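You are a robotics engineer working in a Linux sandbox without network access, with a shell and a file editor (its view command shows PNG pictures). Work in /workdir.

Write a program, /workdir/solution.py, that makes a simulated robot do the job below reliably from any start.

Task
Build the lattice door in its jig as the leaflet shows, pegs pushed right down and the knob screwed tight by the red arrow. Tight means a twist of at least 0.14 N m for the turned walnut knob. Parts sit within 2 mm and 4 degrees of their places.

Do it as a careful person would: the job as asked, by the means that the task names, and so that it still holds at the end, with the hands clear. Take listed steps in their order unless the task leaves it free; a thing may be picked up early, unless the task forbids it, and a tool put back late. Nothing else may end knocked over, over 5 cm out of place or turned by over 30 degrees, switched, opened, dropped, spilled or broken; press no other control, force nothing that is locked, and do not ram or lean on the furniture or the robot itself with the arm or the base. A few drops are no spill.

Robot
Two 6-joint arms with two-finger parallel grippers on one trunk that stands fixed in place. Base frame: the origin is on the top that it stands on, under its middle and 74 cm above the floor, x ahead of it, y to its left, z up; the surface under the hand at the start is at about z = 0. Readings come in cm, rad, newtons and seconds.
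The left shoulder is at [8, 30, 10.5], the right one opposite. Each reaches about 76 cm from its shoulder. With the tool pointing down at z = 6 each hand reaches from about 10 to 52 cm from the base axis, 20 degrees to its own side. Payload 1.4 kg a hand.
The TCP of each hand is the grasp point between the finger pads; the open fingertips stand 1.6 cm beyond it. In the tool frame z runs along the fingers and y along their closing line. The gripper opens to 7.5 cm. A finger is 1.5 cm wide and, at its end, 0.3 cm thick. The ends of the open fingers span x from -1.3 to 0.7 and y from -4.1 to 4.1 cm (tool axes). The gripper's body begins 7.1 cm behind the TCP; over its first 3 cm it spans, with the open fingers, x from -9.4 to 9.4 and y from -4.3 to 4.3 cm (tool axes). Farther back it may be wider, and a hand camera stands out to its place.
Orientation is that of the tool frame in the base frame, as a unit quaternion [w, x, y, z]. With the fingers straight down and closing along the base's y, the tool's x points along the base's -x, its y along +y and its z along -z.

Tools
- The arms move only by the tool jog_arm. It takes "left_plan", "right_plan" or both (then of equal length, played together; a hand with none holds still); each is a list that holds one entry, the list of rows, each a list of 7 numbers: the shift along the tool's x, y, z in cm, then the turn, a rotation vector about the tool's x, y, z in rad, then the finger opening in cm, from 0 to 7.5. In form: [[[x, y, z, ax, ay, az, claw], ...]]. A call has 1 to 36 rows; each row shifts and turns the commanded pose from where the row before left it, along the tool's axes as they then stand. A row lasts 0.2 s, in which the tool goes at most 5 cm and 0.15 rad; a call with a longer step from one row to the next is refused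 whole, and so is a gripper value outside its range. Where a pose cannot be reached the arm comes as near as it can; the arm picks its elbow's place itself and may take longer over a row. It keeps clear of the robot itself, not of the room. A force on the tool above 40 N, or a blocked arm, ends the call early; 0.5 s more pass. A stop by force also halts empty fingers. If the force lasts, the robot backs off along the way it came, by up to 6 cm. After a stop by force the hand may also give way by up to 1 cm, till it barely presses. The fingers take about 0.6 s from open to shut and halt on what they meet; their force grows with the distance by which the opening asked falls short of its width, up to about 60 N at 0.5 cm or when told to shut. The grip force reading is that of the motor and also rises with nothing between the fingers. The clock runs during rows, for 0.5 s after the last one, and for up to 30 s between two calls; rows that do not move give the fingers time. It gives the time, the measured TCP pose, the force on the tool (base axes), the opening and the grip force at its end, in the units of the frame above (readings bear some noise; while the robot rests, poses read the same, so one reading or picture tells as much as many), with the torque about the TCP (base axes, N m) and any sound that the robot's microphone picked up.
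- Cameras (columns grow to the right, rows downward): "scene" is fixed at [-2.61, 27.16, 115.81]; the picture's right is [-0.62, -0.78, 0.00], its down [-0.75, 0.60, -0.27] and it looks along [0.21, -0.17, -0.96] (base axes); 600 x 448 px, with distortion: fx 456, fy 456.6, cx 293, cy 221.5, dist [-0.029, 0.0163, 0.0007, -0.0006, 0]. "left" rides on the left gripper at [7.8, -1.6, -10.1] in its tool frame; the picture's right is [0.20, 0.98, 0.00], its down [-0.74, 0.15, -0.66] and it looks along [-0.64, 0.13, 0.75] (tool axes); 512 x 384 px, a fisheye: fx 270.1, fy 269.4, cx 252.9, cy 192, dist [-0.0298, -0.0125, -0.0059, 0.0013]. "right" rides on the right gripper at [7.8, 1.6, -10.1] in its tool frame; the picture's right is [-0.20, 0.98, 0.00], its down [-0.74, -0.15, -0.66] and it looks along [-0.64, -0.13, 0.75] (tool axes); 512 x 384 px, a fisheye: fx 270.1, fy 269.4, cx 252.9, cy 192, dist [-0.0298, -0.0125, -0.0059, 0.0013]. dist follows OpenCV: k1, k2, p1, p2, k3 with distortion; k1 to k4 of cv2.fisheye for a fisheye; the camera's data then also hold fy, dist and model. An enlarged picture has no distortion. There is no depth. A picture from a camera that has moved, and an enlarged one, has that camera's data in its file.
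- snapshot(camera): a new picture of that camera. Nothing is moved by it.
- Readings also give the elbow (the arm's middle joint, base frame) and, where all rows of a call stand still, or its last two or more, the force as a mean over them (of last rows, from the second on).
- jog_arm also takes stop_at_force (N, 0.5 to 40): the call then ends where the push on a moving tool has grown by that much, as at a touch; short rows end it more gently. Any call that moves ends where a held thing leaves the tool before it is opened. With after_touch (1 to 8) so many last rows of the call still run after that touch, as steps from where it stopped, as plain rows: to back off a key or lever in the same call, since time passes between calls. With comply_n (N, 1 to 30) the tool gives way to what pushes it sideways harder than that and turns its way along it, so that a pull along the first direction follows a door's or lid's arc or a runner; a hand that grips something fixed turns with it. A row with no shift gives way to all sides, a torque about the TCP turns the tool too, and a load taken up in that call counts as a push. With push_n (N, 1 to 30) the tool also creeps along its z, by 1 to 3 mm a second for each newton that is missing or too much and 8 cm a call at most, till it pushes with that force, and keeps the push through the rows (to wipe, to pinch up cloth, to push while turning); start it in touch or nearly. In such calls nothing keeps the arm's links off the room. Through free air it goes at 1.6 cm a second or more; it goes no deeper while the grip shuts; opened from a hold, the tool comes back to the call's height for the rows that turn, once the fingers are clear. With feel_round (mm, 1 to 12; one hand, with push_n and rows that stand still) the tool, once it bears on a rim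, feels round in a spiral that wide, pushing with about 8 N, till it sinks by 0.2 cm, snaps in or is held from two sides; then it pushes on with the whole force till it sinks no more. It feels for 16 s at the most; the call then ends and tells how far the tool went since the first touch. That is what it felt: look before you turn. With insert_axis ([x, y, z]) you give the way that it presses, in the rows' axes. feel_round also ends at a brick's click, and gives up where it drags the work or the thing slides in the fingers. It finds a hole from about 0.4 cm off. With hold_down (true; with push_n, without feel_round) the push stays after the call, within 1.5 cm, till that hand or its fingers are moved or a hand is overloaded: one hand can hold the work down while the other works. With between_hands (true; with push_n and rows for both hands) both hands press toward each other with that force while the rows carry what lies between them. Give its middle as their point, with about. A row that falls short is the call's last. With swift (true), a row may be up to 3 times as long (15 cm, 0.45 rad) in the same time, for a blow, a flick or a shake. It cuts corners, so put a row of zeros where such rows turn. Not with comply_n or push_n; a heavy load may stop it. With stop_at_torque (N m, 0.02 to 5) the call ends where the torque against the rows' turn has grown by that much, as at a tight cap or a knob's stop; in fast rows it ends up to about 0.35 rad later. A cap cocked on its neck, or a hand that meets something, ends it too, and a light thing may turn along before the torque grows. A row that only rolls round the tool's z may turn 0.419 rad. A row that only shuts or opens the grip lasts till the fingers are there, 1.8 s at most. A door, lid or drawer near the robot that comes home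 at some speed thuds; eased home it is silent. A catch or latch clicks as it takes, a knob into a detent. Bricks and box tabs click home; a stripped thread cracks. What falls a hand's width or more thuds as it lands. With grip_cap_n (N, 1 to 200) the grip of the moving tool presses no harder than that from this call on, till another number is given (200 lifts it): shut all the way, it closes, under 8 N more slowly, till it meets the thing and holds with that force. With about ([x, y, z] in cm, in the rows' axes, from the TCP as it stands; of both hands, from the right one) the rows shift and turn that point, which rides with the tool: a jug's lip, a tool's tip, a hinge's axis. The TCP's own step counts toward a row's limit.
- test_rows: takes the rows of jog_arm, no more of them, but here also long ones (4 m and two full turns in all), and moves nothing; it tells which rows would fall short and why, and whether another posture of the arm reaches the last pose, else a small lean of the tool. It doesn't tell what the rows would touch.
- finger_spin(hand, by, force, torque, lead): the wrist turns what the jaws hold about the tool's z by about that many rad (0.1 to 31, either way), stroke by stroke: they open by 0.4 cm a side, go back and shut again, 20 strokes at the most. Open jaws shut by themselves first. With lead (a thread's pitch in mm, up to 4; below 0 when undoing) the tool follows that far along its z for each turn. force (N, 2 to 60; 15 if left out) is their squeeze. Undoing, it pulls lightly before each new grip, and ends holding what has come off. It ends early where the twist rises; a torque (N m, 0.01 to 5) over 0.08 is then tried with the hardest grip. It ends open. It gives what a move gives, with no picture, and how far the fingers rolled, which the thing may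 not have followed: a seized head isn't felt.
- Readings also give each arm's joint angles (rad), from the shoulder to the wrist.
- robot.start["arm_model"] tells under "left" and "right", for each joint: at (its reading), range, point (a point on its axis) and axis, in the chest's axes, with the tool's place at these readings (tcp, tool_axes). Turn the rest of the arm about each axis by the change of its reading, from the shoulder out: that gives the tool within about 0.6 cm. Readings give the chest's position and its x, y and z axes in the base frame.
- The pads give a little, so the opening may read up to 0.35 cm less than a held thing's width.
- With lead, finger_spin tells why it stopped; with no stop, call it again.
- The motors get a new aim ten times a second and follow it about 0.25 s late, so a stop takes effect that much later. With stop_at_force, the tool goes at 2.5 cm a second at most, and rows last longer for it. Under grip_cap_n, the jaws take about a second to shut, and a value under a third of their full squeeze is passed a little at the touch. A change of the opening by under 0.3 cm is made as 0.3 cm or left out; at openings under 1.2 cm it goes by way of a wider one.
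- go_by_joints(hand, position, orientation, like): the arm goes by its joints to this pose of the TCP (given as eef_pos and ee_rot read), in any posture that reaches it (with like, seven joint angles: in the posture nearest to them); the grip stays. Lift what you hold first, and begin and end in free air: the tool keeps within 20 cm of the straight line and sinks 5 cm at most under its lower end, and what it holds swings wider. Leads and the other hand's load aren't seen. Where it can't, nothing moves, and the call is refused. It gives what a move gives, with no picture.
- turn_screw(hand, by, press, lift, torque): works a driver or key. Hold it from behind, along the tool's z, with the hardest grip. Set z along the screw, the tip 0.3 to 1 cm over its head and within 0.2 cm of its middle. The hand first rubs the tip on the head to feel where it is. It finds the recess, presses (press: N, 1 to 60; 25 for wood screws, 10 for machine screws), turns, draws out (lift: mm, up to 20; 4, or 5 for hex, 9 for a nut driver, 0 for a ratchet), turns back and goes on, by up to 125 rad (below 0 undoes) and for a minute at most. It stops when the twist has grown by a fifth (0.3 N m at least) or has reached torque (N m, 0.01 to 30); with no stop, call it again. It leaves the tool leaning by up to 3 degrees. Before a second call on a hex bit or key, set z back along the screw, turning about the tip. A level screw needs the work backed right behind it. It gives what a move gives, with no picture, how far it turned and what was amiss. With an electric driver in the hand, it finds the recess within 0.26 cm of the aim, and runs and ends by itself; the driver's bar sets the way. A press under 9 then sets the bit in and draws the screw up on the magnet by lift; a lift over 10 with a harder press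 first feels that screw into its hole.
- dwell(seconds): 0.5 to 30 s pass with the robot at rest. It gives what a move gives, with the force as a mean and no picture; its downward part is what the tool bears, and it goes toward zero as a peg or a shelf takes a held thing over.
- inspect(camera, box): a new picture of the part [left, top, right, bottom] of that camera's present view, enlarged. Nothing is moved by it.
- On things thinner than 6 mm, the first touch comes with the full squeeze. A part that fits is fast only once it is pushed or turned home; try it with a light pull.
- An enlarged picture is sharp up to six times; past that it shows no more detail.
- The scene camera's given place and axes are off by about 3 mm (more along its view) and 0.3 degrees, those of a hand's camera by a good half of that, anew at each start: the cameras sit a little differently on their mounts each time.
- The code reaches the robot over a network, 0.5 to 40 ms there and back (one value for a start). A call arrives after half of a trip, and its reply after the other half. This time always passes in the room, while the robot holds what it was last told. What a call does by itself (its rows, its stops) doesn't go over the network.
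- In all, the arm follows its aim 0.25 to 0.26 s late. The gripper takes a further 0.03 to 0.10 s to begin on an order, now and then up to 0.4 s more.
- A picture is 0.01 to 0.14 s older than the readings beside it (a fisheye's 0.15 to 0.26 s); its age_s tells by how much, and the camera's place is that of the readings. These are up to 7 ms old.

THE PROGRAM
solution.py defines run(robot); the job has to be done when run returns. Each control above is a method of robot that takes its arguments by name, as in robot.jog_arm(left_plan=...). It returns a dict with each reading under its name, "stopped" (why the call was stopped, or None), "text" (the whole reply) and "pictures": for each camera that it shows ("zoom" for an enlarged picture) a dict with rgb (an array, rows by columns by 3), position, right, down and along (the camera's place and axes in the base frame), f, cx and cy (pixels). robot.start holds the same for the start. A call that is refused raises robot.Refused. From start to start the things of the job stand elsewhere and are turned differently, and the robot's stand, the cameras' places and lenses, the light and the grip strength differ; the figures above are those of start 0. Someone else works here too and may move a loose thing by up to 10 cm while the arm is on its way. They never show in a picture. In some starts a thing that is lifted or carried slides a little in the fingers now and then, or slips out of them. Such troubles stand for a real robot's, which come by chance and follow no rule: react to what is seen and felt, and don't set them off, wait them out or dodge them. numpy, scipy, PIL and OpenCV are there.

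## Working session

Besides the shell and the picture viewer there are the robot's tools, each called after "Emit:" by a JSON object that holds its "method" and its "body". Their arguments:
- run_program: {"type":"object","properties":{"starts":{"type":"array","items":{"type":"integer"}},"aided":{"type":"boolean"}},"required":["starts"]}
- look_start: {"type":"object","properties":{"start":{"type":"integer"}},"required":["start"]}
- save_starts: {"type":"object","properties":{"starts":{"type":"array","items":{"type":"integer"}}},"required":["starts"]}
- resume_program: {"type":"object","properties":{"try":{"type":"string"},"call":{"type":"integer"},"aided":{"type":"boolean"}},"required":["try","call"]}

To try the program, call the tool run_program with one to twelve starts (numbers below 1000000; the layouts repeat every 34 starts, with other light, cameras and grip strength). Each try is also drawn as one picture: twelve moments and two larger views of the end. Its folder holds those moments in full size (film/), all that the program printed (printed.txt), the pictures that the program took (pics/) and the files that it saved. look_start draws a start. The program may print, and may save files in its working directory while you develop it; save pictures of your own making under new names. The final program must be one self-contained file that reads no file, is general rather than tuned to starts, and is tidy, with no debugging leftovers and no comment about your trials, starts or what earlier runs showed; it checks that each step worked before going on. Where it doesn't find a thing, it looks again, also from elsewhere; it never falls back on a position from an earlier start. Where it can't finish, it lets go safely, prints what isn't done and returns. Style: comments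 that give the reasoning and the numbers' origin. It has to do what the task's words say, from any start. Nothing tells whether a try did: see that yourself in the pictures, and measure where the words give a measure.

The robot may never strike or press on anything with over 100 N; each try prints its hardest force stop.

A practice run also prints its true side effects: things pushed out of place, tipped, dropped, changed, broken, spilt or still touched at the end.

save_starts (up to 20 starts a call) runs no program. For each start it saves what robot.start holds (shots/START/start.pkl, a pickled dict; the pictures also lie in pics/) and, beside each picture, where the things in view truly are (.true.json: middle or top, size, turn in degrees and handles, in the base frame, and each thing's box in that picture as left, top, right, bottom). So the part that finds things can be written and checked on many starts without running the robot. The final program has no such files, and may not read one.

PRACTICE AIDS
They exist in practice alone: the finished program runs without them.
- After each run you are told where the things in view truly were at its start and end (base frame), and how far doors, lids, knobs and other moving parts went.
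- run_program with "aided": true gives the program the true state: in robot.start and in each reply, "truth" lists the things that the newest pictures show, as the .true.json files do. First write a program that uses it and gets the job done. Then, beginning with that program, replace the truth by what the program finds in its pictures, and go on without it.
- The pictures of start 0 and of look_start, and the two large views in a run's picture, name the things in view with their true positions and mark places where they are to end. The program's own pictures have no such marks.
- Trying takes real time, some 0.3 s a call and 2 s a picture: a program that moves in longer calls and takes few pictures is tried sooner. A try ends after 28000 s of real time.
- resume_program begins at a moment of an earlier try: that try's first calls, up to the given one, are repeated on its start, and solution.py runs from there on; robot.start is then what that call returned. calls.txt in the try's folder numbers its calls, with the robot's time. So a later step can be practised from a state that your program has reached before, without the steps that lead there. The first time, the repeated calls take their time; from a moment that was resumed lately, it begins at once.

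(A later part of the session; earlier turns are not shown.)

```bash
cd /workdir; cat parts/70_* parts/90_*
```

```text
# ------------------------------------------------------------------------------------------------ planning

# One carry: an arm takes the part with a grip, opening by a spare, and leaves it at a target (None: its slot).
# With a relay, which is a pose in the air and a grip, the other hand takes the part over on the way.
Carry = collections.namedtuple("Carry", "cost arm grip spare target relay", defaults=(None, None, None))


def slot_pose(bench, slot):
    """Where a part has to go so as to meet the earlier parts as they lie: a least-squares shift and turn."""
    rows, values = list(np.diag([0.05, 0.05, 0.5])), [0, 0, 0]
    for guide, x, y, axes in slot.guides:
        point = np.array([x, y, BOARD + 1.2])
        moved = apply(inv(bench.jig) @ bench.placed[guide].pose @ inv(guide.pose), point) - point
        lever = np.cross(Z, point - slot.pose[:3, 3])
        for k in map("xy".index, axes):
            rows.append([k == 0, k == 1, lever[k]])
            values.append(moved[k])
    x, y, turn = np.linalg.lstsq(np.array(rows, float), values, rcond=None)[0]
    return bench.jig @ pose(slot.pose[:3, 3] + (x, y, 0), rot(turn * Z) @ slot.pose[:3, :3])


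def ways_to_take(bench, thing):
    """All the grips that either arm can have on a loose part, the best first. After setbacks, chance has a
    say, so that the same mistake is not made again and again."""
    found, missed = [], sum(np.linalg.norm(place - thing.place) < 2 for place in bench.misses)
    for grips in (thing.kind.grips, thing.kind.last_resorts):
        for arm in bench.arms if missed > 1 or all(carry.cost > 3.5 for carry in found) else ():
            room = bench.room(arm, thing, parked=True)
            for grip in grips:
                spare = next((s for s in SPARES if stance(arm, room, thing.kind, thing.pose, grip, s) is not None), None)
                if spare:
                    cost = grip.cost + SPARES.index(spare) ** 2 + missed + bench.rng.uniform(0, 0.6) * min(bench.setbacks, 4)
                    found.append(Carry(cost, arm, grip, spare))
    return sorted(found, key=lambda carry: carry.cost)


def ways_to_fit(bench, slot):
    """All the grips with which either arm can put a part in its slot, the best first. They come from above,
    and to be spun, the knob has to stand right on the tool's axis."""
    found, where = [], slot_pose(bench, slot)
    grips = [grip for grip in slot.kind.grips if grip.tool[2, 2] < (-0.999 if slot.kind is KNOB else -0.8)]
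    for arm in bench.arms:
        room = bench.room(arm, parked=True)
        across = 0.06 * max(0, 3 - arm.side * where[1, 3])  # on the other hand's side, that hand cannot look on
        found += [Carry(grip.cost + across, arm, grip) for grip in grips
                  if stance(arm, room, slot.kind, where, grip, SPARES[1]) is not None]
    return sorted(found, key=lambda carry: carry.cost)


def free_places(bench, thing, rest, arms, margin):
    """Poses in this rest on the bare mat, with a margin free all round; those handiest for the arms first."""
    kind, room = thing.kind, bench.room(arms[0], thing, parked=True)
    room.halves[0] = 0  # the mat itself is no obstacle
    spots = bench_map(bench, margin + 0.5).points * [1, 1, 0]
    away = np.max([np.abs(np.linalg.norm(spots - arm.foot * [1, 1, 0], axis=1) - 33) for arm in arms], axis=0)
    for spot in spots[np.argsort(away + 0.02 * np.linalg.norm(spots - thing.place, axis=1))[:np.sum(away < 20)]]:
        for yaw in np.arange(1 if kind.round and abs(rest[2, 2]) > 0.9 else 16) * math.pi / 8:
            where = pose(spot, rot(yaw * Z)) @ rest
            spheres = carried(where, kind.spheres) + [0, 0, 0, margin]
            on_bench = np.all(np.abs(apply(inv(bench.jig), spheres[:, :3])[:, :2]) < np.array([27, BENCH_Y[1] - 6]))
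            if on_bench and room.clearance(spheres) > 0:
                yield where


def suits(kind, rest, grip):
    """Whether the hand comes from above and clears the mat when it has this grip on a part in this rest."""
    tools = rest @ kind.twins @ (grip.after or grip).tool
    tool = tools[tools[:, 2, 2].argmin()]
    return tool[2, 2] < STEEP and (carried(tool, hand_spheres(grip.width)) @ [0, 0, 1, -1]).min() > -0.05


def by_way_of_mat(bench, thing, rest, firsts, seconds, effort):
    """The best carry with one of the first grips to a free place, from which one of the second grips can take
    the part on. With more effort, more grips and tighter places are tried."""
    kind, rooms = thing.kind, {arm: bench.room(arm, thing, parked=True) for arm in bench.arms}
    options = []
    for arms in itertools.product(bench.arms, repeat=2):
        lists = [list(itertools.islice((c for c in carries if c.arm is arm and suits(kind, rest, c.grip)), 4 * effort))
                 for arm, carries in zip(arms, (firsts, seconds))]
        places = free_places(bench, thing, rest, arms, 2.5 if effort == 1 else 1.3) if all(lists) else ()
        for where in itertools.islice(places, 150 * effort):
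            ends = (next((c for c in carries if stance(c.arm, rooms[c.arm], kind, where, c.grip.after or c.grip, SPARES[0])
                          is not None), None) for carries in lists)
            ends = list(itertools.takewhile(bool, ends))
            if len(ends) == 2:
                options.append(ends[0]._replace(cost=1.5 + 0.3 * ends[0].cost + ends[1].cost, target=where))
                break
    return min(options, key=lambda carry: carry.cost, default=None)


def meeting(bench, thing, carry):
    """A relay in which the other hand gets a long part a quarter turn nearer to its top. The part is rolled
    by 45 degrees, so that each hand comes from its own side."""
    kind, giver, taker, held = thing.kind, carry.arm, bench.other(carry.arm), carry.grip.after or carry.grip
    rooms, options = [bench.room(arm, thing, parked=True) for arm in (giver, taker)], []
    grips = [grip for grip in kind.grips if abs(grip.tool[0, 2]) < 0.01
             and kind.turns_left(pose(axes=DOWN) @ inv(grip.tool)) == kind.turns_left(thing.pose) - 1]
    for x, yaw, roll in itertools.product((30, 36), np.arange(12) * math.pi / 6, (-math.pi / 4, math.pi / 4)):
        where = pose((x, 0, 13), rot(yaw * Z) @ rot(roll * X)) @ kind.rest_of(thing.pose)
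        first = stance(giver, rooms[0], kind, where, held, SPARES[0])
        if first is not None and giver.side * first[1, 2] < -0.4:
            rooms[1].spheres = giver.spheres(giver.reach(first), held.width, False) + [0, 0, 0, 0.6]
            for grip in grips:
                second = stance(taker, rooms[1], kind, where, grip, SPARES[0])
                if second is not None:
                    ease = min(slack(arm.reach(tool @ pose(-back * Z), -1)) for back in (0, HOVER + 1)
                               for arm, tool in ((giver, first), (taker, second)))
                    options += [(grip.cost - 3 * ease, where, grip)] * bool(ease > 0.1)
                    break
    return min(options, key=lambda option: option[0], default=())[1:]


def detour(bench, thing, takes, fits, effort):
    """A carry that leaves a part handier for its slot, and a quarter turn nearer to upright if it is not."""
    kind, turns = thing.kind, thing.kind.turns_left(thing.pose)
    anyhow = [Carry(grip.cost, arm, grip) for grip in kind.grips for arm in bench.arms]
    onward = fits if turns < 2 else anyhow
    for rest in (rest for rest in kind.rests if kind.turns_left(rest) == max(turns - 1, 0)):
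        if kind.round or not turns:
            carry = by_way_of_mat(bench, thing, rest, takes, onward, effort)
            if carry or not turns:
                return carry
            anyhow = [carry for carry in anyhow if suits(kind, rest, carry.grip)]
            break
        for carry in takes[:12 * effort]:
            relay = meeting(bench, thing, carry)
            last = relay and by_way_of_mat(bench, thing, rest, [Carry(0, bench.other(carry.arm), relay[1])], onward, effort)
            if last:
                return carry._replace(cost=carry.cost + last.cost, target=last.target, relay=relay)
    # It cannot be turned from where it lies, so it is first brought to a better place.
    return by_way_of_mat(bench, thing, kind.rest_of(thing.pose), takes, anyhow, effort) if effort > 1 else None


def plan(bench, things, slot, effort):
    """The best next carry that brings one of these parts on its way to a slot, and that part; or nothing."""
    takes, fits = {thing: ways_to_take(bench, thing) for thing in things}, ways_to_fit(bench, slot)
    extra = {(carry.arm, id(carry.grip)): carry.cost - carry.grip.cost for carry in fits}
    options = [(carry._replace(cost=carry.cost + extra[carry.arm, id(carry.grip)]), thing)
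               for thing in things for carry in takes[thing] if (carry.arm, id(carry.grip)) in extra]
    for thing in sorted(filter(takes.get, things), key=lambda thing: takes[thing][0].cost + 3 * slot.kind.turns_left(thing.pose)):
        if fits and all(carry.target is None and carry.cost > fits[0].cost + 1.5 for carry, _ in options):
            carry = detour(bench, thing, takes[thing], fits, effort)
            options += [(carry, thing)] if carry else []
    return min(options, key=lambda option: option[0].cost, default=())


# ------------------------------------------------------------------------------------------------- the job

def advance(bench, slots):
    """Make the best carry toward one of these slots."""
    kind = slots[0].kind
    things, first = [thing for thing in bench.loose if thing.kind is kind], bench.setbacks // 3 % len(slots)
    for effort, slot in itertools.product((1, 4), slots[first:] + slots[:first]):
        best = plan(bench, things, slot, effort)
        if best:
            break
    else:
        bench.loose = [thing for thing in bench.loose if thing.kind is not kind]
        survey(bench)
        raise Trouble(f"no {kind.name} was to be had")
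    (_, arm, grip, spare, target, relay), thing = best
    log("CARRY", kind.name, arm.name, "cost %.1f" % best[0].cost, face(thing), thing.place, None if target is None else target[:3, 3], "RELAY" * bool(relay), "spare", spare, "resort" * all(grip is not g for g in kind.grips), "cant" * bool(grip.after))  #DBG
    take(bench, arm, thing, grip, spare)
    grip = grip.after or grip
    if relay:
        hand_over(bench, arm, grip, *relay)
        arm, grip = bench.other(arm), relay[1]
    if target is None:
        insert(bench, arm, slot, grip)
        bench.setbacks = 0
    else:
        set_down(bench, arm, grip, target)


def put_aside(bench, arm):
    """Put the held part down on the mat, as near to upright as its hold allows, so that it can be taken anew."""
    thing, room = Thing(arm.load, arm.tool @ arm.hold), bench.room(arm, parked=True)
    for rest in sorted(thing.kind.rests, key=thing.kind.turns_left):
        grip = Grip(0, inv(rest) @ pose(0.4 * Z) @ rest @ inv(arm.hold), arm.width)  # the tips may stick out below it
        for where in itertools.islice(free_places(bench, thing, rest, [arm], 2), 400 * suits(thing.kind, rest, grip)):
            if stance(arm, room, thing.kind, where, grip, SPARES[0]) is not None:
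                return set_down(bench, arm, grip, where)
    raise Trouble(f"there is no place for the {thing.kind.name}")


def clear_hands(bench):
    """After trouble: draw both hands out, the empty one first, and put down what is held."""
    for arm in sorted(bench.arms, key=lambda arm: bool(arm.load)):
        arm.took(arm.robot.dwell(seconds=0.5))
        if arm.load and arm.width < 0.15:
            bench.hints.append(arm.tool[:3, 3])
            arm.load = arm.hold = None
        if arm.tool[2, 3] < 8 or gap(arm.tool, bench.other(arm).tool)[0] < 6 and not arm.load:
            arm.rise(HOVER + 1)
    for arm in bench.arms:
        if arm.load:
            put_aside(bench, arm)


def get_ready(bench):
    first = find_jig(bench)
    for arm in (first, bench.other(first)):
        set_up(bench, arm)


def build(bench):
    """Work through the leaflet. After any trouble the hands are cleared, and what is in doubt is looked at."""
    for step in STEPS:
        carries = 0
        while slots := [slot for slot in step if slot not in bench.placed]:
            carries += 1
            VIEWS.clear()  #DBG
            try:
                if bench.setbacks:
                    clear_hands(bench)
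                while bench.hints:
                    look_round(bench, bench.hints.pop())
                advance(bench, slots)
            except (Trouble, bench.robot.Refused) as trouble:
                log("TROUBLE", trouble)  #DBG
                bench.setbacks += 1
                if bench.setbacks > 8:
                    raise
            if carries > 12 * len(step):
                raise Trouble(f"the {step[0].kind.name} does not get to its place")


def run(robot):
    robot = Counted(robot)  #DBG
    bench = Bench(robot)
    try:
        get_ready(bench)
        while bench.surveys < 3 and max(lacking(bench).values()) > 0:
            survey(bench)
        checkpoint(bench, "surveyed")  #DBG
        save("scan.pkl", views=[pack(v) for v in VIEWS], scan=bench.scan, jig=bench.jig, tray=bench.tray, leaflet=bench.leaflet)  #DBG
        build(bench)
        print("The door is built.")
    except (Trouble, robot.Refused) as trouble:
        left = collections.Counter(slot.kind.name for step in STEPS for slot in step if slot not in bench.placed)
        print(f"Stopped, as {trouble}. Not fitted:", ", ".join(f"{count} x {name}" for name, count in left.items()))
    try:
        clear_hands(bench)
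        for arm in bench.arms:
            bench.park(arm)
    except (Trouble, robot.Refused) as trouble:
        print(f"The arms are not parked, as {trouble}.")
```

```bash
cd /workdir; cat parts/80_*
```

```text
# ------------------------------------------------------------------------------------------------- fitting

# The play of the joints is less than the arms' stick and slip, so each part is led in by touch, as by hand. It
# comes down with one end raised (lift), leaning (roll) and set back (along, across), till its lowest corner is
# below the height at which it has to fit between others (entry) by sink. It slides till that corner meets the
# walls, is laid level and righted along them, and then goes down. The frame has walls on one side only.
Lead = collections.namedtuple("Lead", "entry sink lift roll along across sides")
STILE_LEAD = Lead(0.54, 0.54, 0.9, 0, 0.3, 0.1, (-1,))
BAR_LEAD = Lead(1.2, 0.17, 0.5, 0.35, 0.25, 0.22, (1, -1))
LEADS = {STUDDED: STILE_LEAD, PLAIN: STILE_LEAD, RAIL: Lead(0.8, 0.8, 1.15, 0, 0.3, 0.2, (1,)),
         PEG: Lead(1.6, 0.15, 0, 0.3, 0, 0.3, (1, -1)), LONG: BAR_LEAD, SHORT: BAR_LEAD,
         BRACE: Lead(1.2, 0.4, 0.7, 0, 0.35, 0, (1,)), KNOB: Lead(0.8, 0, 0, 0, 0, 0, (1,))}


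def door(bench):
    return [(JIG, bench.jig)] + [(thing.kind.shape, thing.pose) for thing in bench.placed.values()]


def refit(bench, views, slots, doubt=0.05):
    """Fit parts of the door anew, within its plane."""
    for slot in slots:
        thing = bench.placed[slot]
        others = [(JIG, bench.jig, -0.03)] + [(t.kind.shape, t.pose, -0.01) for t in bench.placed.values() if t is not thing]
        fit = match(views, [(thing.kind.shape, thing.pose)], thing.pose,
                    [doubt, doubt, 1e-3, 1e-4, 1e-4, 1e-4 if thing.kind.round else doubt / thing.kind.half[0]], others)
        if fit.score > 0.12:
            thing.pose = fit.motion @ thing.pose
        if slot is list(bench.placed)[-1] or fit.score < 0.3 or gap(fit.motion, np.eye(4))[1] > 0.003: log("  refit %s %.2f %d" % (thing.kind.name, fit.score, fit.support), 10 * deg(untwist(inv(bench.jig @ slot.pose) @ thing.pose))[[0, 1, 5]] * [1, 1, 0.1], fit.covariance is not None and 10 * np.sqrt(np.diag(fit.covariance))[:2])  #DBG


def review(bench, arm, slot, where):
    """Check from above and from aslant that the newest part is home, and learn how the door's parts now lie."""
    kind, corners = slot.kind, apply(bench.jig, [(a * 11, b * 13.5, BOARD) for a, b in CORNERS])
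    points = carried(where, kind.spheres)[:, :3]
    points, newest = np.vstack([points + 2.5 * way for way in (X, Y, -X, -Y)]), [(kind.shape, where, 0.3)]
    slants = [where[:3, :3] @ rot(slant * X) @ Z for slant in (-0.7, 0.7)]
    choices = [c for distance in (19, 25, 32) for side in slants for c in bench.vantages(arm, points, distance, side)[:4]]
    aslant = [bench.view(arm, points)] if bench.go_to_one(arm, choices) else []
    if aslant and not arm.locate(aslant + [bench.view(arm)], door(bench), newest):
        aslant = []
    if not any(bench.go_to_one(arm, bench.vantages(arm, corners, distance)) for distance in (25, 30, 35)):
        raise Trouble("there is no view of the door")
    views = [bench.view(arm, np.vstack([corner, blend(pose(corner), bench.jig, 1.08)[:3, 3] + BOARD * Z,
                                        (corner + corners) / 2])) for corner in corners]
    if not arm.locate(views, [(JIG, bench.jig)], bench.bodies(0.1)[1:] + newest):
        raise Trouble("the jig is not to be made out")
    refit(bench, views, bench.placed)
    turn = 0.1 / max(kind.half[0], 2.5)
    fit = match(aslant + views, [(kind.shape, where)], where, [0.08, 0.08, 0.2, 0.03, turn, turn / 2], bench.bodies(-0.02))
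    ends = apply(where, np.outer((-1, 1), kind.half * X))
    misses = np.abs(apply(fit.motion, ends) - ends).max(axis=0)
    log("  review %.2f %d" % (fit.score, fit.support), len(aslant), np.round(10 * (apply(fit.motion, ends) - ends), 1).tolist())  #DBG
    for view in aslant: dump("review", view, fit)  #DBG
    if not fit.sound or np.any(misses > (0.19, 0.19, 0.15)):
        raise Trouble(f"the {kind.name} is not home")
    bench.placed[slot] = Thing(kind, where)
    refit(bench, views, [slot])


def watch(bench, arm, where, leaning):
    """A hand's camera hardly sees how high the ends of a part in its own fingers are. So the other hand goes
    to look on from the side, clear of the part's way: from here, by a leaning pose, to its place."""
    other, kind = bench.other(arm), arm.load
    here, lean, home = (arm.spheres(arm.q if q is None else q)
                        for q in (None, arm.reach(leaning @ inv(arm.hold), -1), arm.reach(where @ inv(arm.hold), -1)))
    points = apply(where, np.outer((-1, -0.7, 0, 0.7, 1), kind.half * X) + Z)
    abeam, choices = (arm.tool if kind.round else where)[:3, 1], []  # the fingers' closing line
    for distance in (22, 28, 35, 42):
        for tool, q in bench.vantages(other, points, distance + 0.4 * kind.half[0]):
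            eye = apply(tool, other.mount[:3, 3])
            sight = unit(eye - points[2])
            hidden = shaded(eye, points, np.vstack([home[home[:, 3] > 1.5], other.trunk(q)])).mean()
            if abs(sight @ abeam) > 0.3 and sight[2] > 0.45 and hidden < 0.5:
                cost = distance / 25 - 3 * min(abs(sight @ abeam), 0.65) - sight[2] + 3 * hidden + framing(other, tool, points)
                choices.append((cost, tool, q))
    choices.sort(key=lambda choice: choice[0])
    return bench.go_to_one(other, [choice[1:] for choice in choices], np.vstack([here, lean, home]))


def side_view(bench, arm, kind, where):
    """The watching hand's view of a part over the door, with that hand's place put right by the door."""
    points = carried(where, kind.spheres)[:, :3]
    view = bench.view(arm, np.vstack([points + 3.5 * way for way in (X, Y, -X, -Y)]))
    before = arm.tool  #DBG
    fit = arm.locate([view, bench.view(arm, apply(bench.jig, JIG.rows[:, :3]))], door(bench), [(kind.shape, where, 0.15)])
    log("  side", fit and "%.2f %d" % (fit.score, fit.support), (arm.tool - before)[:3, 3], "eye", unit(view.camera[:3, 3] - where[:3, 3]) @ where[:3, :3])  #DBG
    dump("side", view, fit)  #DBG
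    return [view] if fit else []


def align(bench, arm, watched):
    """Over the door, learn where the hand truly is and how the part sits in it."""
    kind = arm.load
    views = close_ups(bench, arm, kind, arm.tool @ arm.hold)
    held, before = [(kind.shape, arm.tool @ arm.hold, 0.1)], arm.tool
    fit = arm.locate(views + [bench.view(arm)], door(bench), held)
    log("  align", fit and "%.2f %d" % (fit.score, fit.support), (arm.tool - before)[:3, 3], fit and deg(np.sqrt(np.diag(fit.covariance))))  #DBG
    dump("align", views[0], fit)  #DBG
    beside = side_view(bench, bench.other(arm), kind, arm.tool @ arm.hold) if watched else []
    if beside:
        measure_hold(bench, arm, beside, [2, 0.3, 2, 0.3, 1.5, 0.3])
    return fit is not None and measure_hold(bench, arm, views + beside, [0.5, 1, 0.3, 1, 0.1, 1])


class Guide:
    """Moves a held part about its place. Its state tells how the leading corner is shifted (along, across, height)
    and the part turned about it (lift, roll, swerve), and how hard it pushes (forth, aside, down) and where
    (spot: 1 at the leading end, -1 at the other). Forth and aside are toward the walls."""

    def __init__(self, arm, where, end, side):
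        self.arm, self.where, self.signs, kind = arm, where, np.array([end, side, 1]), arm.load
        self.corner = kind.half * [0 if kind.round else end, side * (kind is not BRACE), -1]
        self.length = 2 * kind.half[0]
        self.state = dict.fromkeys("along across height lift roll swerve forth aside down spot".split(), 0.0)

    def tool(self, along, across, height, lift, roll, swerve, **_):
        end, side, _ = self.signs
        axes = rot(-end * side * swerve / self.length * Z) @ rot(end * lift / self.length * Y) @ rot(-side * roll * X)
        return self.where @ pose(self.corner + self.signs * (along, across, height), axes) @ pose(-self.corner) @ inv(self.arm.hold)

    def push(self, forth, aside, down, spot, **_):
        return apply(self.arm.hold, self.corner * [spot, 1, 1]), self.where[:3, :3] @ (self.signs * (forth, aside, -down))

    def steer(self, **changes):
        self.state.update(changes)
        self.arm.steer(self.tool(**self.state))

    def go(self, *legs):
        """Each leg is a number of rows and the changes that are made evenly over them."""
        states = []
        for rows, changes in legs:
            states += [{key: value + k / rows * (changes.get(key, value) - value) for key, value in self.state.items()}
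                       for k in range(1, rows + 1)]
            self.state = states[-1]
        self.arm.glide([self.tool(**state) for state in states], [self.push(**state) for state in states])
        self.tell()  #DBG

    def tell(self, tag=""):  #DBG
        now = inv(self.where) @ self.arm.tool @ self.arm.hold  #DBG
        log("   %-5s" % tag, np.round(10 * (apply(now, self.corner) - self.corner) * self.signs, 1), "far", np.round(10 * (apply(now, self.corner * [-1, 1, 1]) - self.corner * [-1, 1, 1]) * self.signs, 1)[1:], "roll %.1f" % np.degrees(rotvec(now[:3, :3])[0]))  #DBG

    def height(self):
        """How far the higher end is from home."""
        ends = np.outer((1, -1), self.corner * X)
        return (apply(inv(self.where) @ self.arm.tool @ self.arm.hold, ends) - ends)[:, 2].max()


def lead_in(bench, guide, lead, watched):
    """One try at bringing a part home. Wood slides on wood at about half the force that presses it."""
    arm, kind = guide.arm, guide.arm.load
    guide.steer(height=lead.entry + 1.5)
    align(bench, arm, watched)
    guide.steer(along=-lead.along, across=-lead.across, lift=lead.lift, roll=lead.roll, spot=1, height=lead.entry + 1.2,
                swerve=-0.25 * lead.across * bool(lead.lift))
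    guide.steer(height=lead.entry + 0.7)
    align(bench, arm, False)
    guide.steer(height=lead.entry + 0.3)
    guide.tell("above")  #DBG
    guide.go((3, dict(height=lead.entry - lead.sink)), (2, dict(down=1.2 * (kind is not BRACE))))
    if lead.lift:
        # On its slope, a leaning corner runs to the wall by itself; the far end must not follow it over the rim.
        beside = dict(across=-0.04, swerve=-lead.across) if lead.roll else {}
        guide.go((6, dict(along=0, forth=2.8 if lead.roll else 2, **beside)))
        guide.go((5, dict(lift=0, spot=0, down=2, forth=1.5)))
    if lead.across:
        guide.go((5, dict(across=0, swerve=0, aside=1.5, forth=0.7 * guide.state["forth"])))
    else:
        guide.go((1, dict(spot=-1, down=1.5)), (3, dict(swerve=0.15)), (6, dict(swerve=-0.15)), (3, dict(swerve=0, spot=0)))
    if lead.roll:
        guide.go((8, dict(roll=0, down=2.5, forth=0.5 * guide.state["forth"], aside=1)))
    guide.go((2, dict(forth=0, aside=0, down=3)), (3, dict(height=min(guide.state["height"], max(guide.height() - 0.3, 0)))))
    for k in range(8):
        if guide.height() < 0.45:
            align(bench, arm, watched)
            guide.tell("seen")  #DBG
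        height = guide.height()
        if height < 0.15 or height > lead.entry - 0.25 and k:
            break
        size = 2 + 0.5 * k
        guide.go((1, dict(height=max(height - 0.2, 0))), *[(3, dict(forth=size * a, aside=size * b)) for a, b in ((-1, 0), (0, -1), (1, 0), (0, 1), (0, 0))])
    return guide.height() < (0.15 if watched else 0.3)


def press_in(bench, arm, where, lead, side, watched):
    """Lead a part in, from either end in turn, and press it home."""
    for attempt in range(6):
        guide = Guide(arm, where, (1, -1)[attempt % 2], side)
        log("  attempt", attempt, guide.signs, deg(arm.lag))  #DBG
        if lead_in(bench, guide, lead, watched):
            guide.go((3, dict(height=0, down=10 if arm.load is PEG else 5)), (2, {}), (3, dict(down=0.5)))
            return
        guide.go((2, dict(forth=0, aside=0, down=0)), (5, dict(height=lead.entry + 1.5)))
    raise Trouble(f"the {arm.load.name} does not go in")


def screw_on(bench, arm, where, lead, side, watched):
    guide = Guide(arm, where, 1, 0)
    guide.steer(height=lead.entry + 1.2)
    align(bench, arm, watched)
    guide.steer(height=lead.entry + 0.4)
    align(bench, arm, watched)
    guide.state.update(height=lead.entry + 0.25)
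    arm.settle(guide.tool(**guide.state), 0.04, 6)
    guide.tell("above")
    guide.go((3, dict(height=lead.entry - 0.1)), (2, dict(down=2.5)))
    for k in range(4):
        guide.where = guide.where @ turned(-0.3 * Z)
        guide.go((1, {}))
    guide.go((2, dict(down=0.5)))
    arm.load, hold = None, arm.hold
    for k in range(6):
        reply = arm.took(arm.robot.finger_spin(hand=arm.name, by=12, force=15, torque=0.2, lead=1))
        arm.aim, arm.opening = arm.read, arm.width
        log("  SPIN", reply["time_s"], arm.width, apply(inv(where), (arm.tool @ hold)[:3, 3]), "|".join(l for l in reply["text"].splitlines() if not l.startswith(("left_", "right_", "chest", "time"))))
        other = bench.other(arm)
        dump("spin", bench.view(other if watched else arm, where[:3, 3] + 3 * np.vstack([np.eye(3), -np.eye(3)])))
        if "twist" in reply["text"] or "tight" in reply["text"]: break


def insert(bench, arm, slot, grip):
    kind, where, lead = slot.kind, slot_pose(bench, slot), LEADS[slot.kind]
    carry_over(bench, arm, grip, where)
    if kind.round:
        arm.hold = arm.hold @ turned(heading(arm.hold[1, :3]) * Z - math.pi / 2 * Z)
        where = where @ turned(heading((inv(where) @ arm.tool @ arm.hold)[:3, 0]) * Z)
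    leaning = {side: where @ pose((lead.entry + 1) * Z) @ turned(-side * lead.roll * X) for side in lead.sides}
    side = max(leaning, key=lambda s: slack(arm.reach(leaning[s] @ inv(arm.hold), -1)))
    watched = watch(bench, arm, where, leaning[side])
    log("  watched", watched)  #DBG
    (screw_on if kind is KNOB else press_in)(bench, arm, where, lead, side, watched)
    bench.hints.append(where[:3, 3])
    let_go(arm, SPARES[1])
    review(bench, arm, slot, slot_pose(bench, slot))
    bench.hints.pop()
```

```bash
cd /workdir; cat parts/50_*
```

```text
# ------------------------------------------------------------------------------------------ finding things

class Map:
    """A grid of points over a part of the bench, on which views are laid together."""

    def __init__(self, frame, low, high, cell, height):
        xs, ys = np.arange(low[0], high[0], cell), np.arange(low[1], high[1], cell)
        self.cell, self.shape = cell, (len(xs), len(ys))
        grid = np.stack([*np.meshgrid(xs, ys, indexing="ij"), np.full(self.shape, height)], axis=-1)
        self.points = apply(frame, grid.reshape(-1, 3))

    def blend(self, views, features, bodies=()):
        """features(view, colours, pixels) at each point, from the steepest view that sees it, and where any does."""
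        total, best = None, np.full(len(self.points), 0.35)
        for view in views:
            pixels = view.project(self.points)
            steep = unit(view.camera[:3, 3] - self.points)[:, 2]
            seen = np.flatnonzero(view.inside(pixels) & (steep > best))
            seen = seen[~view.hidden(self.points[seen], bodies)]
            values = features(view, view.colours(pixels.reshape(*self.shape, 2)).reshape(-1, 3)[seen], pixels[seen])
            total = np.zeros((len(best), values.shape[1]), np.float32) if total is None else total
            total[seen], best[seen] = values, steep[seen]
        return total.reshape(*self.shape, -1), best.reshape(self.shape) > 0.35

    def find_plate(self, views, half, sign):
        """The likeliest pose, up to a half turn, of a rectangle that is warmer (sign 1) or colder (-1) in
        colour than each of its four borders, and by how much."""
        span = COLOURS[PLY, :2] - COLOURS[BLUE, :2]
        warmth, seen = self.blend(views, lambda view, rgb, _: chroma(rgb)[:, :2] @ span[:, None] / (span @ span))
        warmth, seen = sign * warmth[..., 0] * seen, seen.astype(np.float32)
        size = math.ceil((math.hypot(*half) + 3) / self.cell)
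        u, v = np.mgrid[-size:size + 1, -size:size + 1] * self.cell
        best = (-1.0, None)
        for yaw in np.arange(-math.pi / 2, math.pi / 2 - 0.01, math.pi / 16):
            x, y = u * math.cos(yaw) + v * math.sin(yaw), v * math.cos(yaw) - u * math.sin(yaw)
            along, across = np.abs(x) < half[0], np.abs(y) < half[1]
            masks = [along & across] + [across & (np.abs(x - s * (half[0] + 1.2)) < 1.2) for s in (-1, 1)]
            masks += [along & (np.abs(y - s * (half[1] + 1.2)) < 1.2) for s in (-1, 1)]
            kernels = [(mask / mask.sum()).astype(np.float32) for mask in masks]
            shares = np.array([cv2.filter2D(seen, -1, k, borderType=cv2.BORDER_CONSTANT) for k in kernels])
            means = np.array([cv2.filter2D(warmth, -1, k, borderType=cv2.BORDER_CONSTANT) for k in kernels])
            means /= np.maximum(shares, 0.01)
            merit = np.where(shares.min(axis=0) > 0.35, means[0] - (means[1:].max(axis=0) + means[1:].mean(axis=0)) / 2, -1)
            if merit.max() > best[0]:
                best = (float(merit.max()), pose(self.points[merit.argmax()] * [1, 1, 0], rot(yaw * Z)))
        return best


def sample(view, points):
    """The median colour of those points that show."""
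    points = points[view.inside(view.project(points)) & ~view.hidden(points)]
    return np.median(view.colours(view.project(points)[None])[0], axis=0) if len(points) > 2 else None


def learn_colours(view, jig):
    grid = np.array([(x, y, BOARD) for x in np.arange(-11, 11.1, 0.5) for y in np.arange(-13, 13.1, 0.5)])
    x, y = np.abs(grid[:, :2]).T
    colours = [sample(view, apply(jig, grid[mask])) for mask in ((x > 7.8) & (y < 7.5) | (y > 10.2) & (x < 5),
                                                                 (x < 6) & (y < 8.5))]
    if all(colour is not None for colour in colours):
        view.palette.learn(*colours)


def spot_jig(view):
    """The jig's pose as this view has it, if it shows: a cold panel on warm plywood, and the red arrow."""
    eye = view.camera[:3, 3]
    contrast, jig = Map(np.eye(4), eye - 55, eye + 55, 0.6, 1.4).find_plate([view], (6.9, 9.4), -1)
    if contrast < 0.4:
        return None
    learn_colours(view, jig)
    fit = match([view], [(JIG, jig)], jig, [0.8, 0.8, 0.8, 0.04, 0.04, 0.08])
    log("spot %.2f %.2f" % (contrast, fit.score), deg(untwist(fit.motion @ jig)))  #DBG
    dump("spot", view, fit)  #DBG
    if fit.score < 0.18:
        return None
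    ends = [fit.motion @ jig @ turned(k * math.pi * Z) for k in (0, 1)]
    colours = [sample(view, apply(end, [(-11.5 + 0.2 * a, 0.2 * b, BOARD) for a, b in CORNERS])) for end in ends]
    red = [0.5 if colour is None else (chroma(colour) - view.palette.offset)[0] for colour in colours]
    return ends[int(np.argmax(red))] if abs(red[0] - red[1]) > 0.2 else None


def level(where):
    return pose(where[:3, 3] * [1, 1, 0], rot(heading(where[:3, 0]) * Z))


def find_jig(bench):
    """Look down on the middle of the arms' reach, from side to side. Returns the arm that saw the jig."""
    for distance, y in itertools.product((36, 30), (12, -12, 24, -24, 2, -2)):
        arm, area = bench.arms[y > 0], [(31 + 11 * a, y + 13 * b, 1) for a, b in CORNERS]
        jig = spot_jig(bench.view(arm)) if bench.go_to_one(arm, bench.vantages(arm, area, distance)) else None
        if jig is not None:
            bench.jig = level(jig)
            return arm
    raise Trouble("the jig is not to be seen")


def calibrate(bench, arm, landmarks, count):
    """Look at the landmarks from postures that are as unlike as can be, which shows the joints' errors."""
    choices = [c for _, where in landmarks for distance in (21, 27, 35) for c in bench.vantages(arm, where[:3, 3], distance)]
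    been, good = [arm.q], 0
    for _ in range(2 * count):
        choices.sort(key=lambda c: -min(np.abs(c[1] - q) @ [2, 1, 1, 1, 1, 0.7] for q in been) + 3 * c[0][2, 2])
        if good == count or not bench.go_to_one(arm, choices):
            break
        been.append(arm.q)
        before = arm.tool  #DBG
        fit = arm.locate([bench.view(arm)], landmarks)
        log("cal", arm.name, fit and "%.2f %d" % (fit.score, fit.support), deg(untwist(inv(before) @ arm.tool)))  #DBG
        good += fit is not None
    if good < 3:
        raise Trouble(f"the {arm.name} camera does not make out the jig")


def set_up(bench, arm):
    """Teach an arm its camera's colours and mount, and its own errors."""
    for distance in (30, 36, 42, 26):
        if bench.go_to_one(arm, bench.vantages(arm, bench.jig[:3, 3], distance)):
            jig = spot_jig(bench.view(arm))
            if jig is not None:
                arm.errors[18:20] += bench.jig[:2, 3] - jig[:2, 3]
                break
    else:
        raise Trouble(f"the {arm.name} camera does not find the jig")
    arm.find_mount()
    view = bench.view(arm)
    if arm.locate([view], [(JIG, bench.jig)]):
        learn_colours(view, bench.jig)
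    calibrate(bench, arm, [(JIG, bench.jig)], 5)


def scan(bench, targets, distance=28):
    """A wide view of each target, taken by the nearer hand."""
    views = []
    for arm in bench.arms:
        for target in targets:
            if arm is min(bench.arms, key=lambda a: np.linalg.norm(a.foot - target)):
                if bench.go_to_one(arm, bench.vantages(arm, target, distance) + bench.vantages(arm, target, distance + 8)):
                    views.append(bench.view(arm))
    return views


def bench_map(bench, cell, middle=(0, 0, 0), radius=200):
    """A map of the bench's top within a square about a point."""
    middle, (low, high) = apply(inv(bench.jig), middle)[:2], np.transpose([BENCH_X, BENCH_Y])
    return Map(bench.jig, np.clip(middle - radius, low, high - 5), np.clip(middle + radius, low + 5, high), cell, 0.6)


def best_views(views, points, bodies=()):
    """The views in order of how fully, how steeply and from how near they show these points."""
    def merit(view):
        shown = view.inside(view.project(points), 4) & ~view.hidden(points, bodies)
        sight = view.camera[:3, 3] - points.mean(axis=0)
        return shown.mean() ** 3 * unit(sight)[2] / np.linalg.norm(sight)
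    return sorted(views, key=merit, reverse=True)


def find_tray(bench, views):
    chart = bench_map(bench, 0.6)
    for view in views:
        view.blockers.append((JIG, bench.jig, 0.3))
    _, tray = chart.find_plate(views, TRAY.high[:2], 1)
    for view in views:
        view.blockers.pop()
    if tray is not None:
        view = best_views(views, apply(tray, [(a * 11, b * 13, 1) for a, b in CORNERS] + [Z]))[0]
        ends = [tray @ turned(k * math.pi * Z) for k in (0, 1)]
        fits = [match([view], [(TRAY, end)], end, [0.6, 0.6, 0.1, 0.005, 0.005, 0.06]) for end in ends]
        fit, end = max(zip(fits, ends), key=lambda pair: pair[0].score)
        log("tray", [round(f.score, 2) for f in fits], deg(untwist(inv(bench.jig) @ fit.motion @ end)))  #DBG
        if fit.score > 0.15:
            bench.tray = level(fit.motion @ end)


def find_leaflet(bench, views):
    """The leaflet is the one large pale patch. Its foot is the straight stretch of the patch's near edge."""
    chart = bench_map(bench, 0.4)
    chart.points[:, 2] = 0
    pale, _ = chart.blend(views, lambda view, rgb, _: view.palette.shares(rgb)[:, [WHITE, MAPLE]].sum(axis=1, keepdims=True))
    patch = cv2.morphologyEx((cv2.blur(pale[..., 0], (3, 3)) > 0.6).astype(np.uint8), cv2.MORPH_OPEN, np.ones((5, 5)))
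    patch[:int(-BENCH_X[0] / chart.cell)] = 0
    columns = np.flatnonzero(patch.any(axis=0))
    edge = chart.points.reshape(*chart.shape, 3)[patch.argmax(axis=0)[columns], columns]
    foot = edge[:0]
    for a, b in zip(edge, edge[40:]):
        on_line = edge[np.abs(np.cross(edge - a, unit(b - a))[:, 2]) < 0.5]
        foot = max(foot, on_line, key=len)
    if len(foot) * chart.cell > 25:
        # It is an A3 sheet that leans back by 30 degrees; the box also takes in the fold behind it.
        middle, axes = (foot[0] + foot[-1]) / 2, rot((heading(foot[-1] - foot[0]) - math.pi / 2) * Z)
        half = max(21.5, np.linalg.norm(foot[-1] - foot[0]) / 2, 43 - np.linalg.norm(foot[-1] - foot[0]) / 2)
        bench.leaflet = (pose(middle, axes @ rot(0.52 * Y)) @ pose((7.7, 0, 15)), (8, half, 16))
        log("leaflet", apply(inv(bench.jig), middle), half)  #DBG


def strongest_strip(points, width):
    """Among scattered points, the straight unbroken strip of this width that holds the most. Returns its
    middle, heading and length, and which points are in it."""
    angles = np.arange(120) * math.pi / 120
    across = (points[:, :2] - points[:, :2].mean(axis=0)) @ np.array([-np.sin(angles), np.cos(angles)])
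    bins = np.round((across - across.min()) / 0.1).astype(int)
    counts = np.array([np.bincount(column, minlength=bins.max() + 1) for column in bins.T], np.float32)
    counts = cv2.blur(cv2.blur(counts, (int(width / 0.1) | 1, 1), borderType=cv2.BORDER_CONSTANT), (5, 1))
    angle, offset = np.unravel_index(counts.argmax(), counts.shape)
    inside = np.abs(bins[:, angle] - offset) * 0.1 <= width / 2 + 0.1
    along = points @ [math.cos(angles[angle]), math.sin(angles[angle]), 0]
    ordered = np.sort(along[inside])
    run = max(np.split(ordered, np.flatnonzero(np.diff(ordered) > 1.5) + 1), key=len)
    inside &= (along >= run[0]) & (along <= run[-1])
    middle = points[inside].mean(axis=0)
    middle += ((run[0] + run[-1]) / 2 - along[inside].mean()) * rot(angles[angle] * Z)[:, 0]
    return middle, angles[angle], run[-1] - run[0] + 0.2, inside


def rest_on(ground, middle, yaw, kind, rest, overhang=0.3):
    """The pose of a part that lies in one of its rests along a heading over a point. Like any straight thing,
    it bears on the highest line between two points of the ground to either side of its middle."""
    corners, axes = np.vstack([apply(rest, block.corners) for block in kind.shape.blocks]), rot(yaw * Z)
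    half = max(corners[:, 0].max() - overhang, 0.1)
    spots = np.linspace(-half, half, 2 * math.ceil(half / 0.4) + 2)
    heights = ground.heights(middle + np.outer(spots, axes[:, 0]))
    near, far = np.split(np.array([spots, heights]), 2, axis=1)
    slopes = (far[1] - near[1][:, None]) / (far[0] - near[0][:, None])
    levels = near[1][:, None] - slopes * near[0][:, None] - 1e-3 * np.abs(slopes)
    slope = slopes.flat[levels.argmax()] * (not kind.round)
    return pose((*middle[:2], levels.max() - corners[:, 2].min()), axes @ rot(-math.atan(slope) * Y)) @ rest


def resting(ground, middle, yaw, kind, rest):
    """The poses that such a part may have: its ends may or may not reach a step, and a peg may be in a hole."""
    where, other = (rest_on(ground, middle, yaw, kind, rest, overhang) for overhang in (0.2, 1.3))
    if kind is PEG and abs(rest[2, 2]) > 0.9 and where[2, 3] > 3:
        return [where, shifted(where, -1.0 * Z)]
    return [where, other] if gap(where, other)[0] > 0.1 else [where]


def guesses(kinds, ground, material, middle, yaw, length):
    """Those of these kinds of part, with poses, that might show as this strip."""
    for kind in kinds:
        for rest in kind.rests if kind.material == material else ():
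            half = np.abs(rest[:3, :3]) @ kind.half
            # A part may show shorter where it is hidden, and longer by its height in a slanting view.
            spare = 2 * half[0] - length
            if -1.5 - 1.5 * half[2] < spare < 1.5 + 0.9 * half[0]:
                for shift in (0,) if abs(spare) < 1 else (-spare / 2, 0, spare / 2):
                    for where in resting(ground, middle + shift * rot(yaw * Z)[:, 0], yaw, kind, rest):
                        yield kind, where


def seated(ground, kind, where, eye):
    """A single view tells depth badly: move a fitted pose along the line of sight till it rests on the ground.
    Returns that pose, if it is near, and how far the part's ends had to go."""
    frame, sight = axis_frame(kind, where), where[:3, 3] - eye
    rest = max(kind.rests, key=lambda r: (r[2, 2] * where[2, 2] + (frame @ r)[0, 2] * where[0, 2] + (frame @ r)[1, 2] * where[1, 2])
               if kind.round else np.sum((kind.twins @ inv(where) @ frame @ r)[:, range(3), range(3)], axis=1).max())
    options = []
    for option in resting(ground, where[:3, 3], heading(frame[:3, 0]), kind, rest):
        option = shifted(option, sight * [1, 1, 0] * (option[2, 3] - where[2, 3]) / sight[2])
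        option = min(option @ kind.twins, key=lambda twin: gap(twin, where)[1])
        distance, angle = gap(option, where)
        options.append((distance + np.abs((option - where)[2, :3]) @ kind.half * 0.7, option))
    distance, option = min(options, key=lambda pair: pair[0])
    return (option if distance < 1.1 else where), distance


def axis_frame(kind, where):
    """A level frame at a part's middle, with its x along the part."""
    axis = where[:3, 2] if kind.round else where[:3, 0]
    return pose(where[:3, 3], rot(heading(axis) * Z))


def filling(view, shape, where, others):
    """The pixels that a shape covers, one in four of them, with the material that it shows at each."""
    labels = np.full(view.rgb.shape[:2], OTHER, np.uint8)
    for block in shape.blocks:
        corners = apply(where, block.corners)
        hull = cv2.convexHull(np.round(8 * view.project(corners)).astype(np.int32))
        cv2.fillConvexPoly(labels, hull, block.material, shift=3)
    rows, columns = 2 * np.argwhere(labels[::2, ::2] != OTHER).T
    pixels = np.column_stack([columns, rows])
    seen = ~view.hidden(view.on_level(pixels, where[2, 3] + 0.2), others)
    return view.rgb[rows[seen], columns[seen]], labels[rows[seen], columns[seen]]


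def weigh(view, kind, where, doubt, others):
    """Fit a part to a view. Returns the evidence for it and its pose. The evidence, in pixels along the part,
    is that of the edges that agree and of the inside that has the right colour, less what fails to show."""
    fit = match([view], [(kind.shape, where)], axis_frame(kind, where), doubt, others)
    where = fit.motion @ where
    colours, labels = filling(view, kind.shape, where, others)
    if not fit.traces or len(labels) < 8:
        return -1.0, where, fit
    trace, own = fit.traces[0], np.sum(view.palette.shares(colours) * KIN[labels], axis=1).mean()
    outline = trace.outline * trace.length
    edges = (trace.agreed - np.where(trace.outline, 0.22, 0.06)) @ trace.length
    fit.own = own, edges / (outline.sum() + 30)  #DBG
    if own < 0.45 or edges < 0.08 * (outline.sum() + 30):
        return -1.0, where, fit
    # Where a whole stretch of the part shows no outline on either side, the part is not there.
    stretch = ((apply(inv(where), trace.points)[:, 0] + 15) / 1.5).astype(int)
    lengths = np.bincount(stretch, outline)
    missing = lengths @ (np.bincount(stretch, outline * trace.agreed) < 0.15 * lengths)
    return edges - 2 * missing + (own - 0.7) * outline.sum(), where, fit


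def right_way_round(views, kind, where, others):
    """A long part fills the same box after a half turn about any axis. With the pose held fast, the edges that
    these four share count alike, and the notches and laps decide."""
    turns, merits = [np.eye(4)] + [turned(math.pi * axis) for axis in (X, Y, Z)], np.zeros(4)
    for view in views:
        fitted = match([view], [(kind.shape, where)], where, [0.15, 0.15, 0.15, 0.02, 0.01, 0.01], others).motion @ where
        for k, turn in enumerate(turns):
            fit = match([view], [(kind.shape, fitted @ turn)], where, [0.02] + [1e-3] * 2 + [1e-4] * 3, others)
            merits[k] += sum((trace.agreed - np.where(trace.outline, 0.3, 0.15)) @ trace.length for trace in fit.traces)
    log("   round", kind.name, merits.astype(int))  #DBG
    return where @ turns[merits.argmax()]


def has_stud(view, stile):
    """Whether brass shows where the stud of an upright stile would stand."""
    points = np.array(list(itertools.product(*[np.linspace(-0.7, 0.7, 15)] * 2, [1.2])))
    shares = view.palette.shares(view.colours(view.project(apply(stile, points))[None]))[0]
    return np.mean(shares[:, BRASS] > 0.6) > 0.06


Strip = collections.namedtuple("Strip", "material middle yaw length")


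def axis_points(strip, beyond=0.0):
    return strip.middle + np.outer(np.linspace(-1, 1, 9) * (strip.length / 2 + beyond), rot(strip.yaw * Z)[:, 0])


def find_strips(bench, views, middle=(0, 0, 0), radius=200):
    """Strips of the parts' colours that these views show, apart from the parts that are known."""
    chart = bench_map(bench, 0.2 if radius > 8 else 0.1, middle, radius)
    chart.points[:, 2] += Room(bench.fixtures(combs=False)).heights(chart.points)
    known = [(thing.kind.shape, thing.pose, 0.35) for thing in bench.loose]
    if bench.leaflet:
        known.append((Shape([box(*np.outer(bench.leaflet[1], (-1, 1)), WHITE)], spacing=50), bench.leaflet[0], 0.3))

    def unexplained(view, rgb, pixels):
        """A part may have fallen on the door, so built-in parts explain only their own colours."""
        shares, beyond = view.palette.shares(rgb)[:, [CHERRY, MAPLE, WALNUT]], view.on_level(pixels, 0)
        for material, margin, columns in ((CHERRY, 0.3, [0]), (MAPLE, 0.25, [1]), (WALNUT, 0.25, [0, 2])):
            bodies = [(t.kind.shape, t.pose, margin) for t in bench.placed.values() if t.kind.material == material]
            if bodies:
                shares[np.ix_(view.hidden(beyond, bodies), columns)] = 0
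        return shares

    shares, _ = chart.blend(views, unexplained, known)
    cherry, maple, walnut = (cv2.blur(shares[..., k], (3, 3)) for k in range(3))
    # Walnut that stands on wood shines as red as cherry, but cherry parts are all broad.
    broad = cv2.morphologyEx((cherry > 0.5).astype(np.uint8), cv2.MORPH_OPEN, np.ones((int(1.2 / chart.cell),) * 2))
    slim = (cherry + walnut > 0.5) & (cv2.dilate(broad, np.ones((int(1.8 / chart.cell),) * 2)) == 0)
    for material, mask, width, least in ((CHERRY, broad > 0, 2.8, 8), (MAPLE, maple > 0.5, 0.8, 1.5), (WALNUT, slim, 0.9, 0.35)):
        count, labels = cv2.connectedComponents(cv2.dilate(mask.astype(np.uint8), np.ones((5, 5))))
        for label in range(1, count):
            points = chart.points[(mask & (labels == label)).ravel()]
            while len(points):
                *strip, inside = strongest_strip(points, width)
                if inside.sum() * chart.cell ** 2 < least:
                    break
                yield Strip(material, *strip)
                local = (points - strip[0]) @ rot(strip[1] * Z)
                points = points[(np.abs(local[:, 0]) > strip[2] / 2 + 0.6) | (np.abs(local[:, 1]) > width / 2 + 0.6)]


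def covers(thing, point):
    return np.all(np.abs(apply(inv(thing.pose), point)) < thing.kind.half + 0.7)


def overlap(a, b):
    one, other = carried(a.pose, a.kind.spheres), carried(b.pose, b.kind.spheres)
    return np.mean(np.min(cdist(one[:, :3], other[:, :3]) - one[:, 3:] - other[:, 3], axis=1) < 0.3) > 0.3


def examine(bench, seed, kinds):
    """Look at a strip from half a radian to either side, where notches show as gaps and a standing peg differs
    from a lying one, and add the parts that it is made of."""
    arm = min(bench.arms, key=lambda a: np.linalg.norm(a.foot - seed.middle))
    ends, views = axis_points(seed, 2.5), []
    for slant in (-0.55, 0.55):
        side = rot(seed.yaw * Z) @ rot(slant * X) @ Z
        if any(bench.go_to_one(arm, bench.vantages(arm, ends, distance + 0.3 * seed.length, side)) for distance in (17, 23, 30)):
            views.append(bench.view(arm, np.vstack([ends + 2.5 * way for way in (X, Y, -X, -Y, Z)])))
            views[-1].seed = seed  #DBG
    for thing in make_out(bench, views, seed, kinds):
        if not thing.kind.round:
            arm.locate(views[-1:], [(thing.kind.shape, thing.pose)], bench.bodies(-0.25), looseness(arm, thing, 0.3))


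def looseness(arm, thing, doubt):
    """The covariance of a loose part's pose in a tool's frame: if it lies level, its height is known."""
    up = np.abs(thing.pose[2, :3])
    slanted = (max(up[2], math.hypot(*up[:2])) if thing.kind.round else up.max()) < 0.9998
    return spread(inv(arm.tool) @ axis_frame(thing.kind, thing.pose),
                  [doubt, doubt, *([0.15, 0.1, 0.03] if slanted else [0.03, 0.004, 0.004]), doubt / max(thing.kind.half[0], 2)])


def make_out(bench, views, seed, kinds):
    """Each guess that fits one view is tried in the other; those that fit both and rest on the ground win."""
    ground, others, found = Room(bench.fixtures(combs=False)), bench.bodies(-0.25), []
    for view, other in zip(views, views[::-1]):
        for strip in find_strips(bench, [view], seed.middle, seed.length / 2 + 5):
            if strip.material != seed.material or cdist(axis_points(strip), axis_points(seed)).min() > 2:
                continue
            doubt = [0.5, 0.35, 0.2, 0.1, 0.02 + 0.1 / strip.length, 0.02 + 0.2 / strip.length]
            tried = [(*weigh(view, kind, where, doubt, others)[:2], kind) for kind, where in guesses(kinds, ground, *strip)]
            for evidence, where, kind in sorted(tried, key=lambda entry: -entry[0])[:4]:
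                if evidence > 0:
                    more, second, fit = weigh(other, kind, where, [0.25] * 3 + [0.05, 0.02, 0.02], others)
                    rest, afloat = seated(ground, kind, blend(where, second, 0.5), (view.camera + other.camera)[:3, 3] / 2)
                    unseen = other.hidden(apply(where, kind.spheres[:, :3]), others).mean() > 0.6
                    if more > 0 or unseen:
                        doubtful = (gap(where, second)[0] / 1.2) ** 2 + np.clip((afloat - 0.5) / 1.4, 0, 0.7) ** 2
                        found.append(((evidence + max(more, 0)) * math.exp(-doubtful), Thing(kind, rest)))
                        found[-1][1].dbg = other, fit, (int(evidence), int(more), round(gap(where, second)[0], 1), round(afloat, 1))  #DBG
    found.sort(key=lambda entry: -entry[0])
    log("id", seed.middle, [(t.kind.name[:5], face(t), int(e), t.dbg[2]) for e, t in found[:5]])  #DBG
    things, built_in = [], [thing for thing in bench.placed.values() if thing.kind.material == seed.material]
    for _, thing in found:
        if not any(overlap(thing, known) or overlap(known, thing) for known in bench.loose + things + built_in):
            if thing.kind.half[0] > 5:
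                thing.pose = right_way_round(views, thing.kind, thing.pose, others)
            if thing.kind in (STUDDED, PLAIN) and thing.pose[2, 2] > 0.9:
                thing.kind = STUDDED if any(has_stud(view, thing.pose) for view in views) else PLAIN
            things.append(thing)
            dump("id", *thing.dbg[:2]); del thing.dbg  #DBG
    bench.loose += things
    return things


def lacking(bench):
    """How many parts of each kind are still to be found (below 0: too many were made out)."""
    open_slots = [slot.kind for step in STEPS for slot in step if slot not in bench.placed]
    return {kind: open_slots.count(kind) - sum(thing.kind is kind for thing in bench.loose) for kind in KINDS}


def examine_all(bench, seeds):
    """Examine the seeds that may be a lacking part: hand by hand, the nearest one next, but for those that a
    found part explains."""
    materials = {kind.material for kind, count in lacking(bench).items() if count > 0}
    kinds = list(dict.fromkeys(slot.kind for step in STEPS for slot in step if slot not in bench.placed))
    seeds, last = [seed for seed in seeds if seed.material in materials], bench.arms[0].tool[:3, 3]
    while seeds:
        seed = seeds.pop(int(np.argmin([np.linalg.norm(s.middle - last) + 100 * (s.middle[1] > 0) for s in seeds])))
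        if not any(thing.kind.material == seed.material and covers(thing, seed.middle) for thing in bench.loose):
            examine(bench, seed, kinds)
            last = seed.middle


def survey(bench):
    """Look over the whole bench, each time from other places, and examine all that is not known yet."""
    shift = (0, 1, -1)[bench.surveys % 3]
    bench.surveys += 1
    xs, ys = np.add((-22, 0, 21), -5 * abs(shift)), np.linspace(BENCH_Y[0] + 12, BENCH_Y[1] - 12, 6) + 6 * shift
    views = scan(bench, [apply(bench.jig, (x, y, 0)) for k, y in enumerate(ys) for x in xs[::(-1) ** k]])
    if bench.tray is None:
        find_tray(bench, views)
    if bench.leaflet is None:
        find_leaflet(bench, views)
    examine_all(bench, find_strips(bench, views))
    inventory(bench)  #DBG
    bench.scan = [v.number for v in views]  #DBG


def look_round(bench, place):
    """Find what lies unknown within 18 cm of a place."""
    examine_all(bench, find_strips(bench, scan(bench, [place * [1, 1, 0]]), place, 18))
    inventory(bench)  #DBG
```

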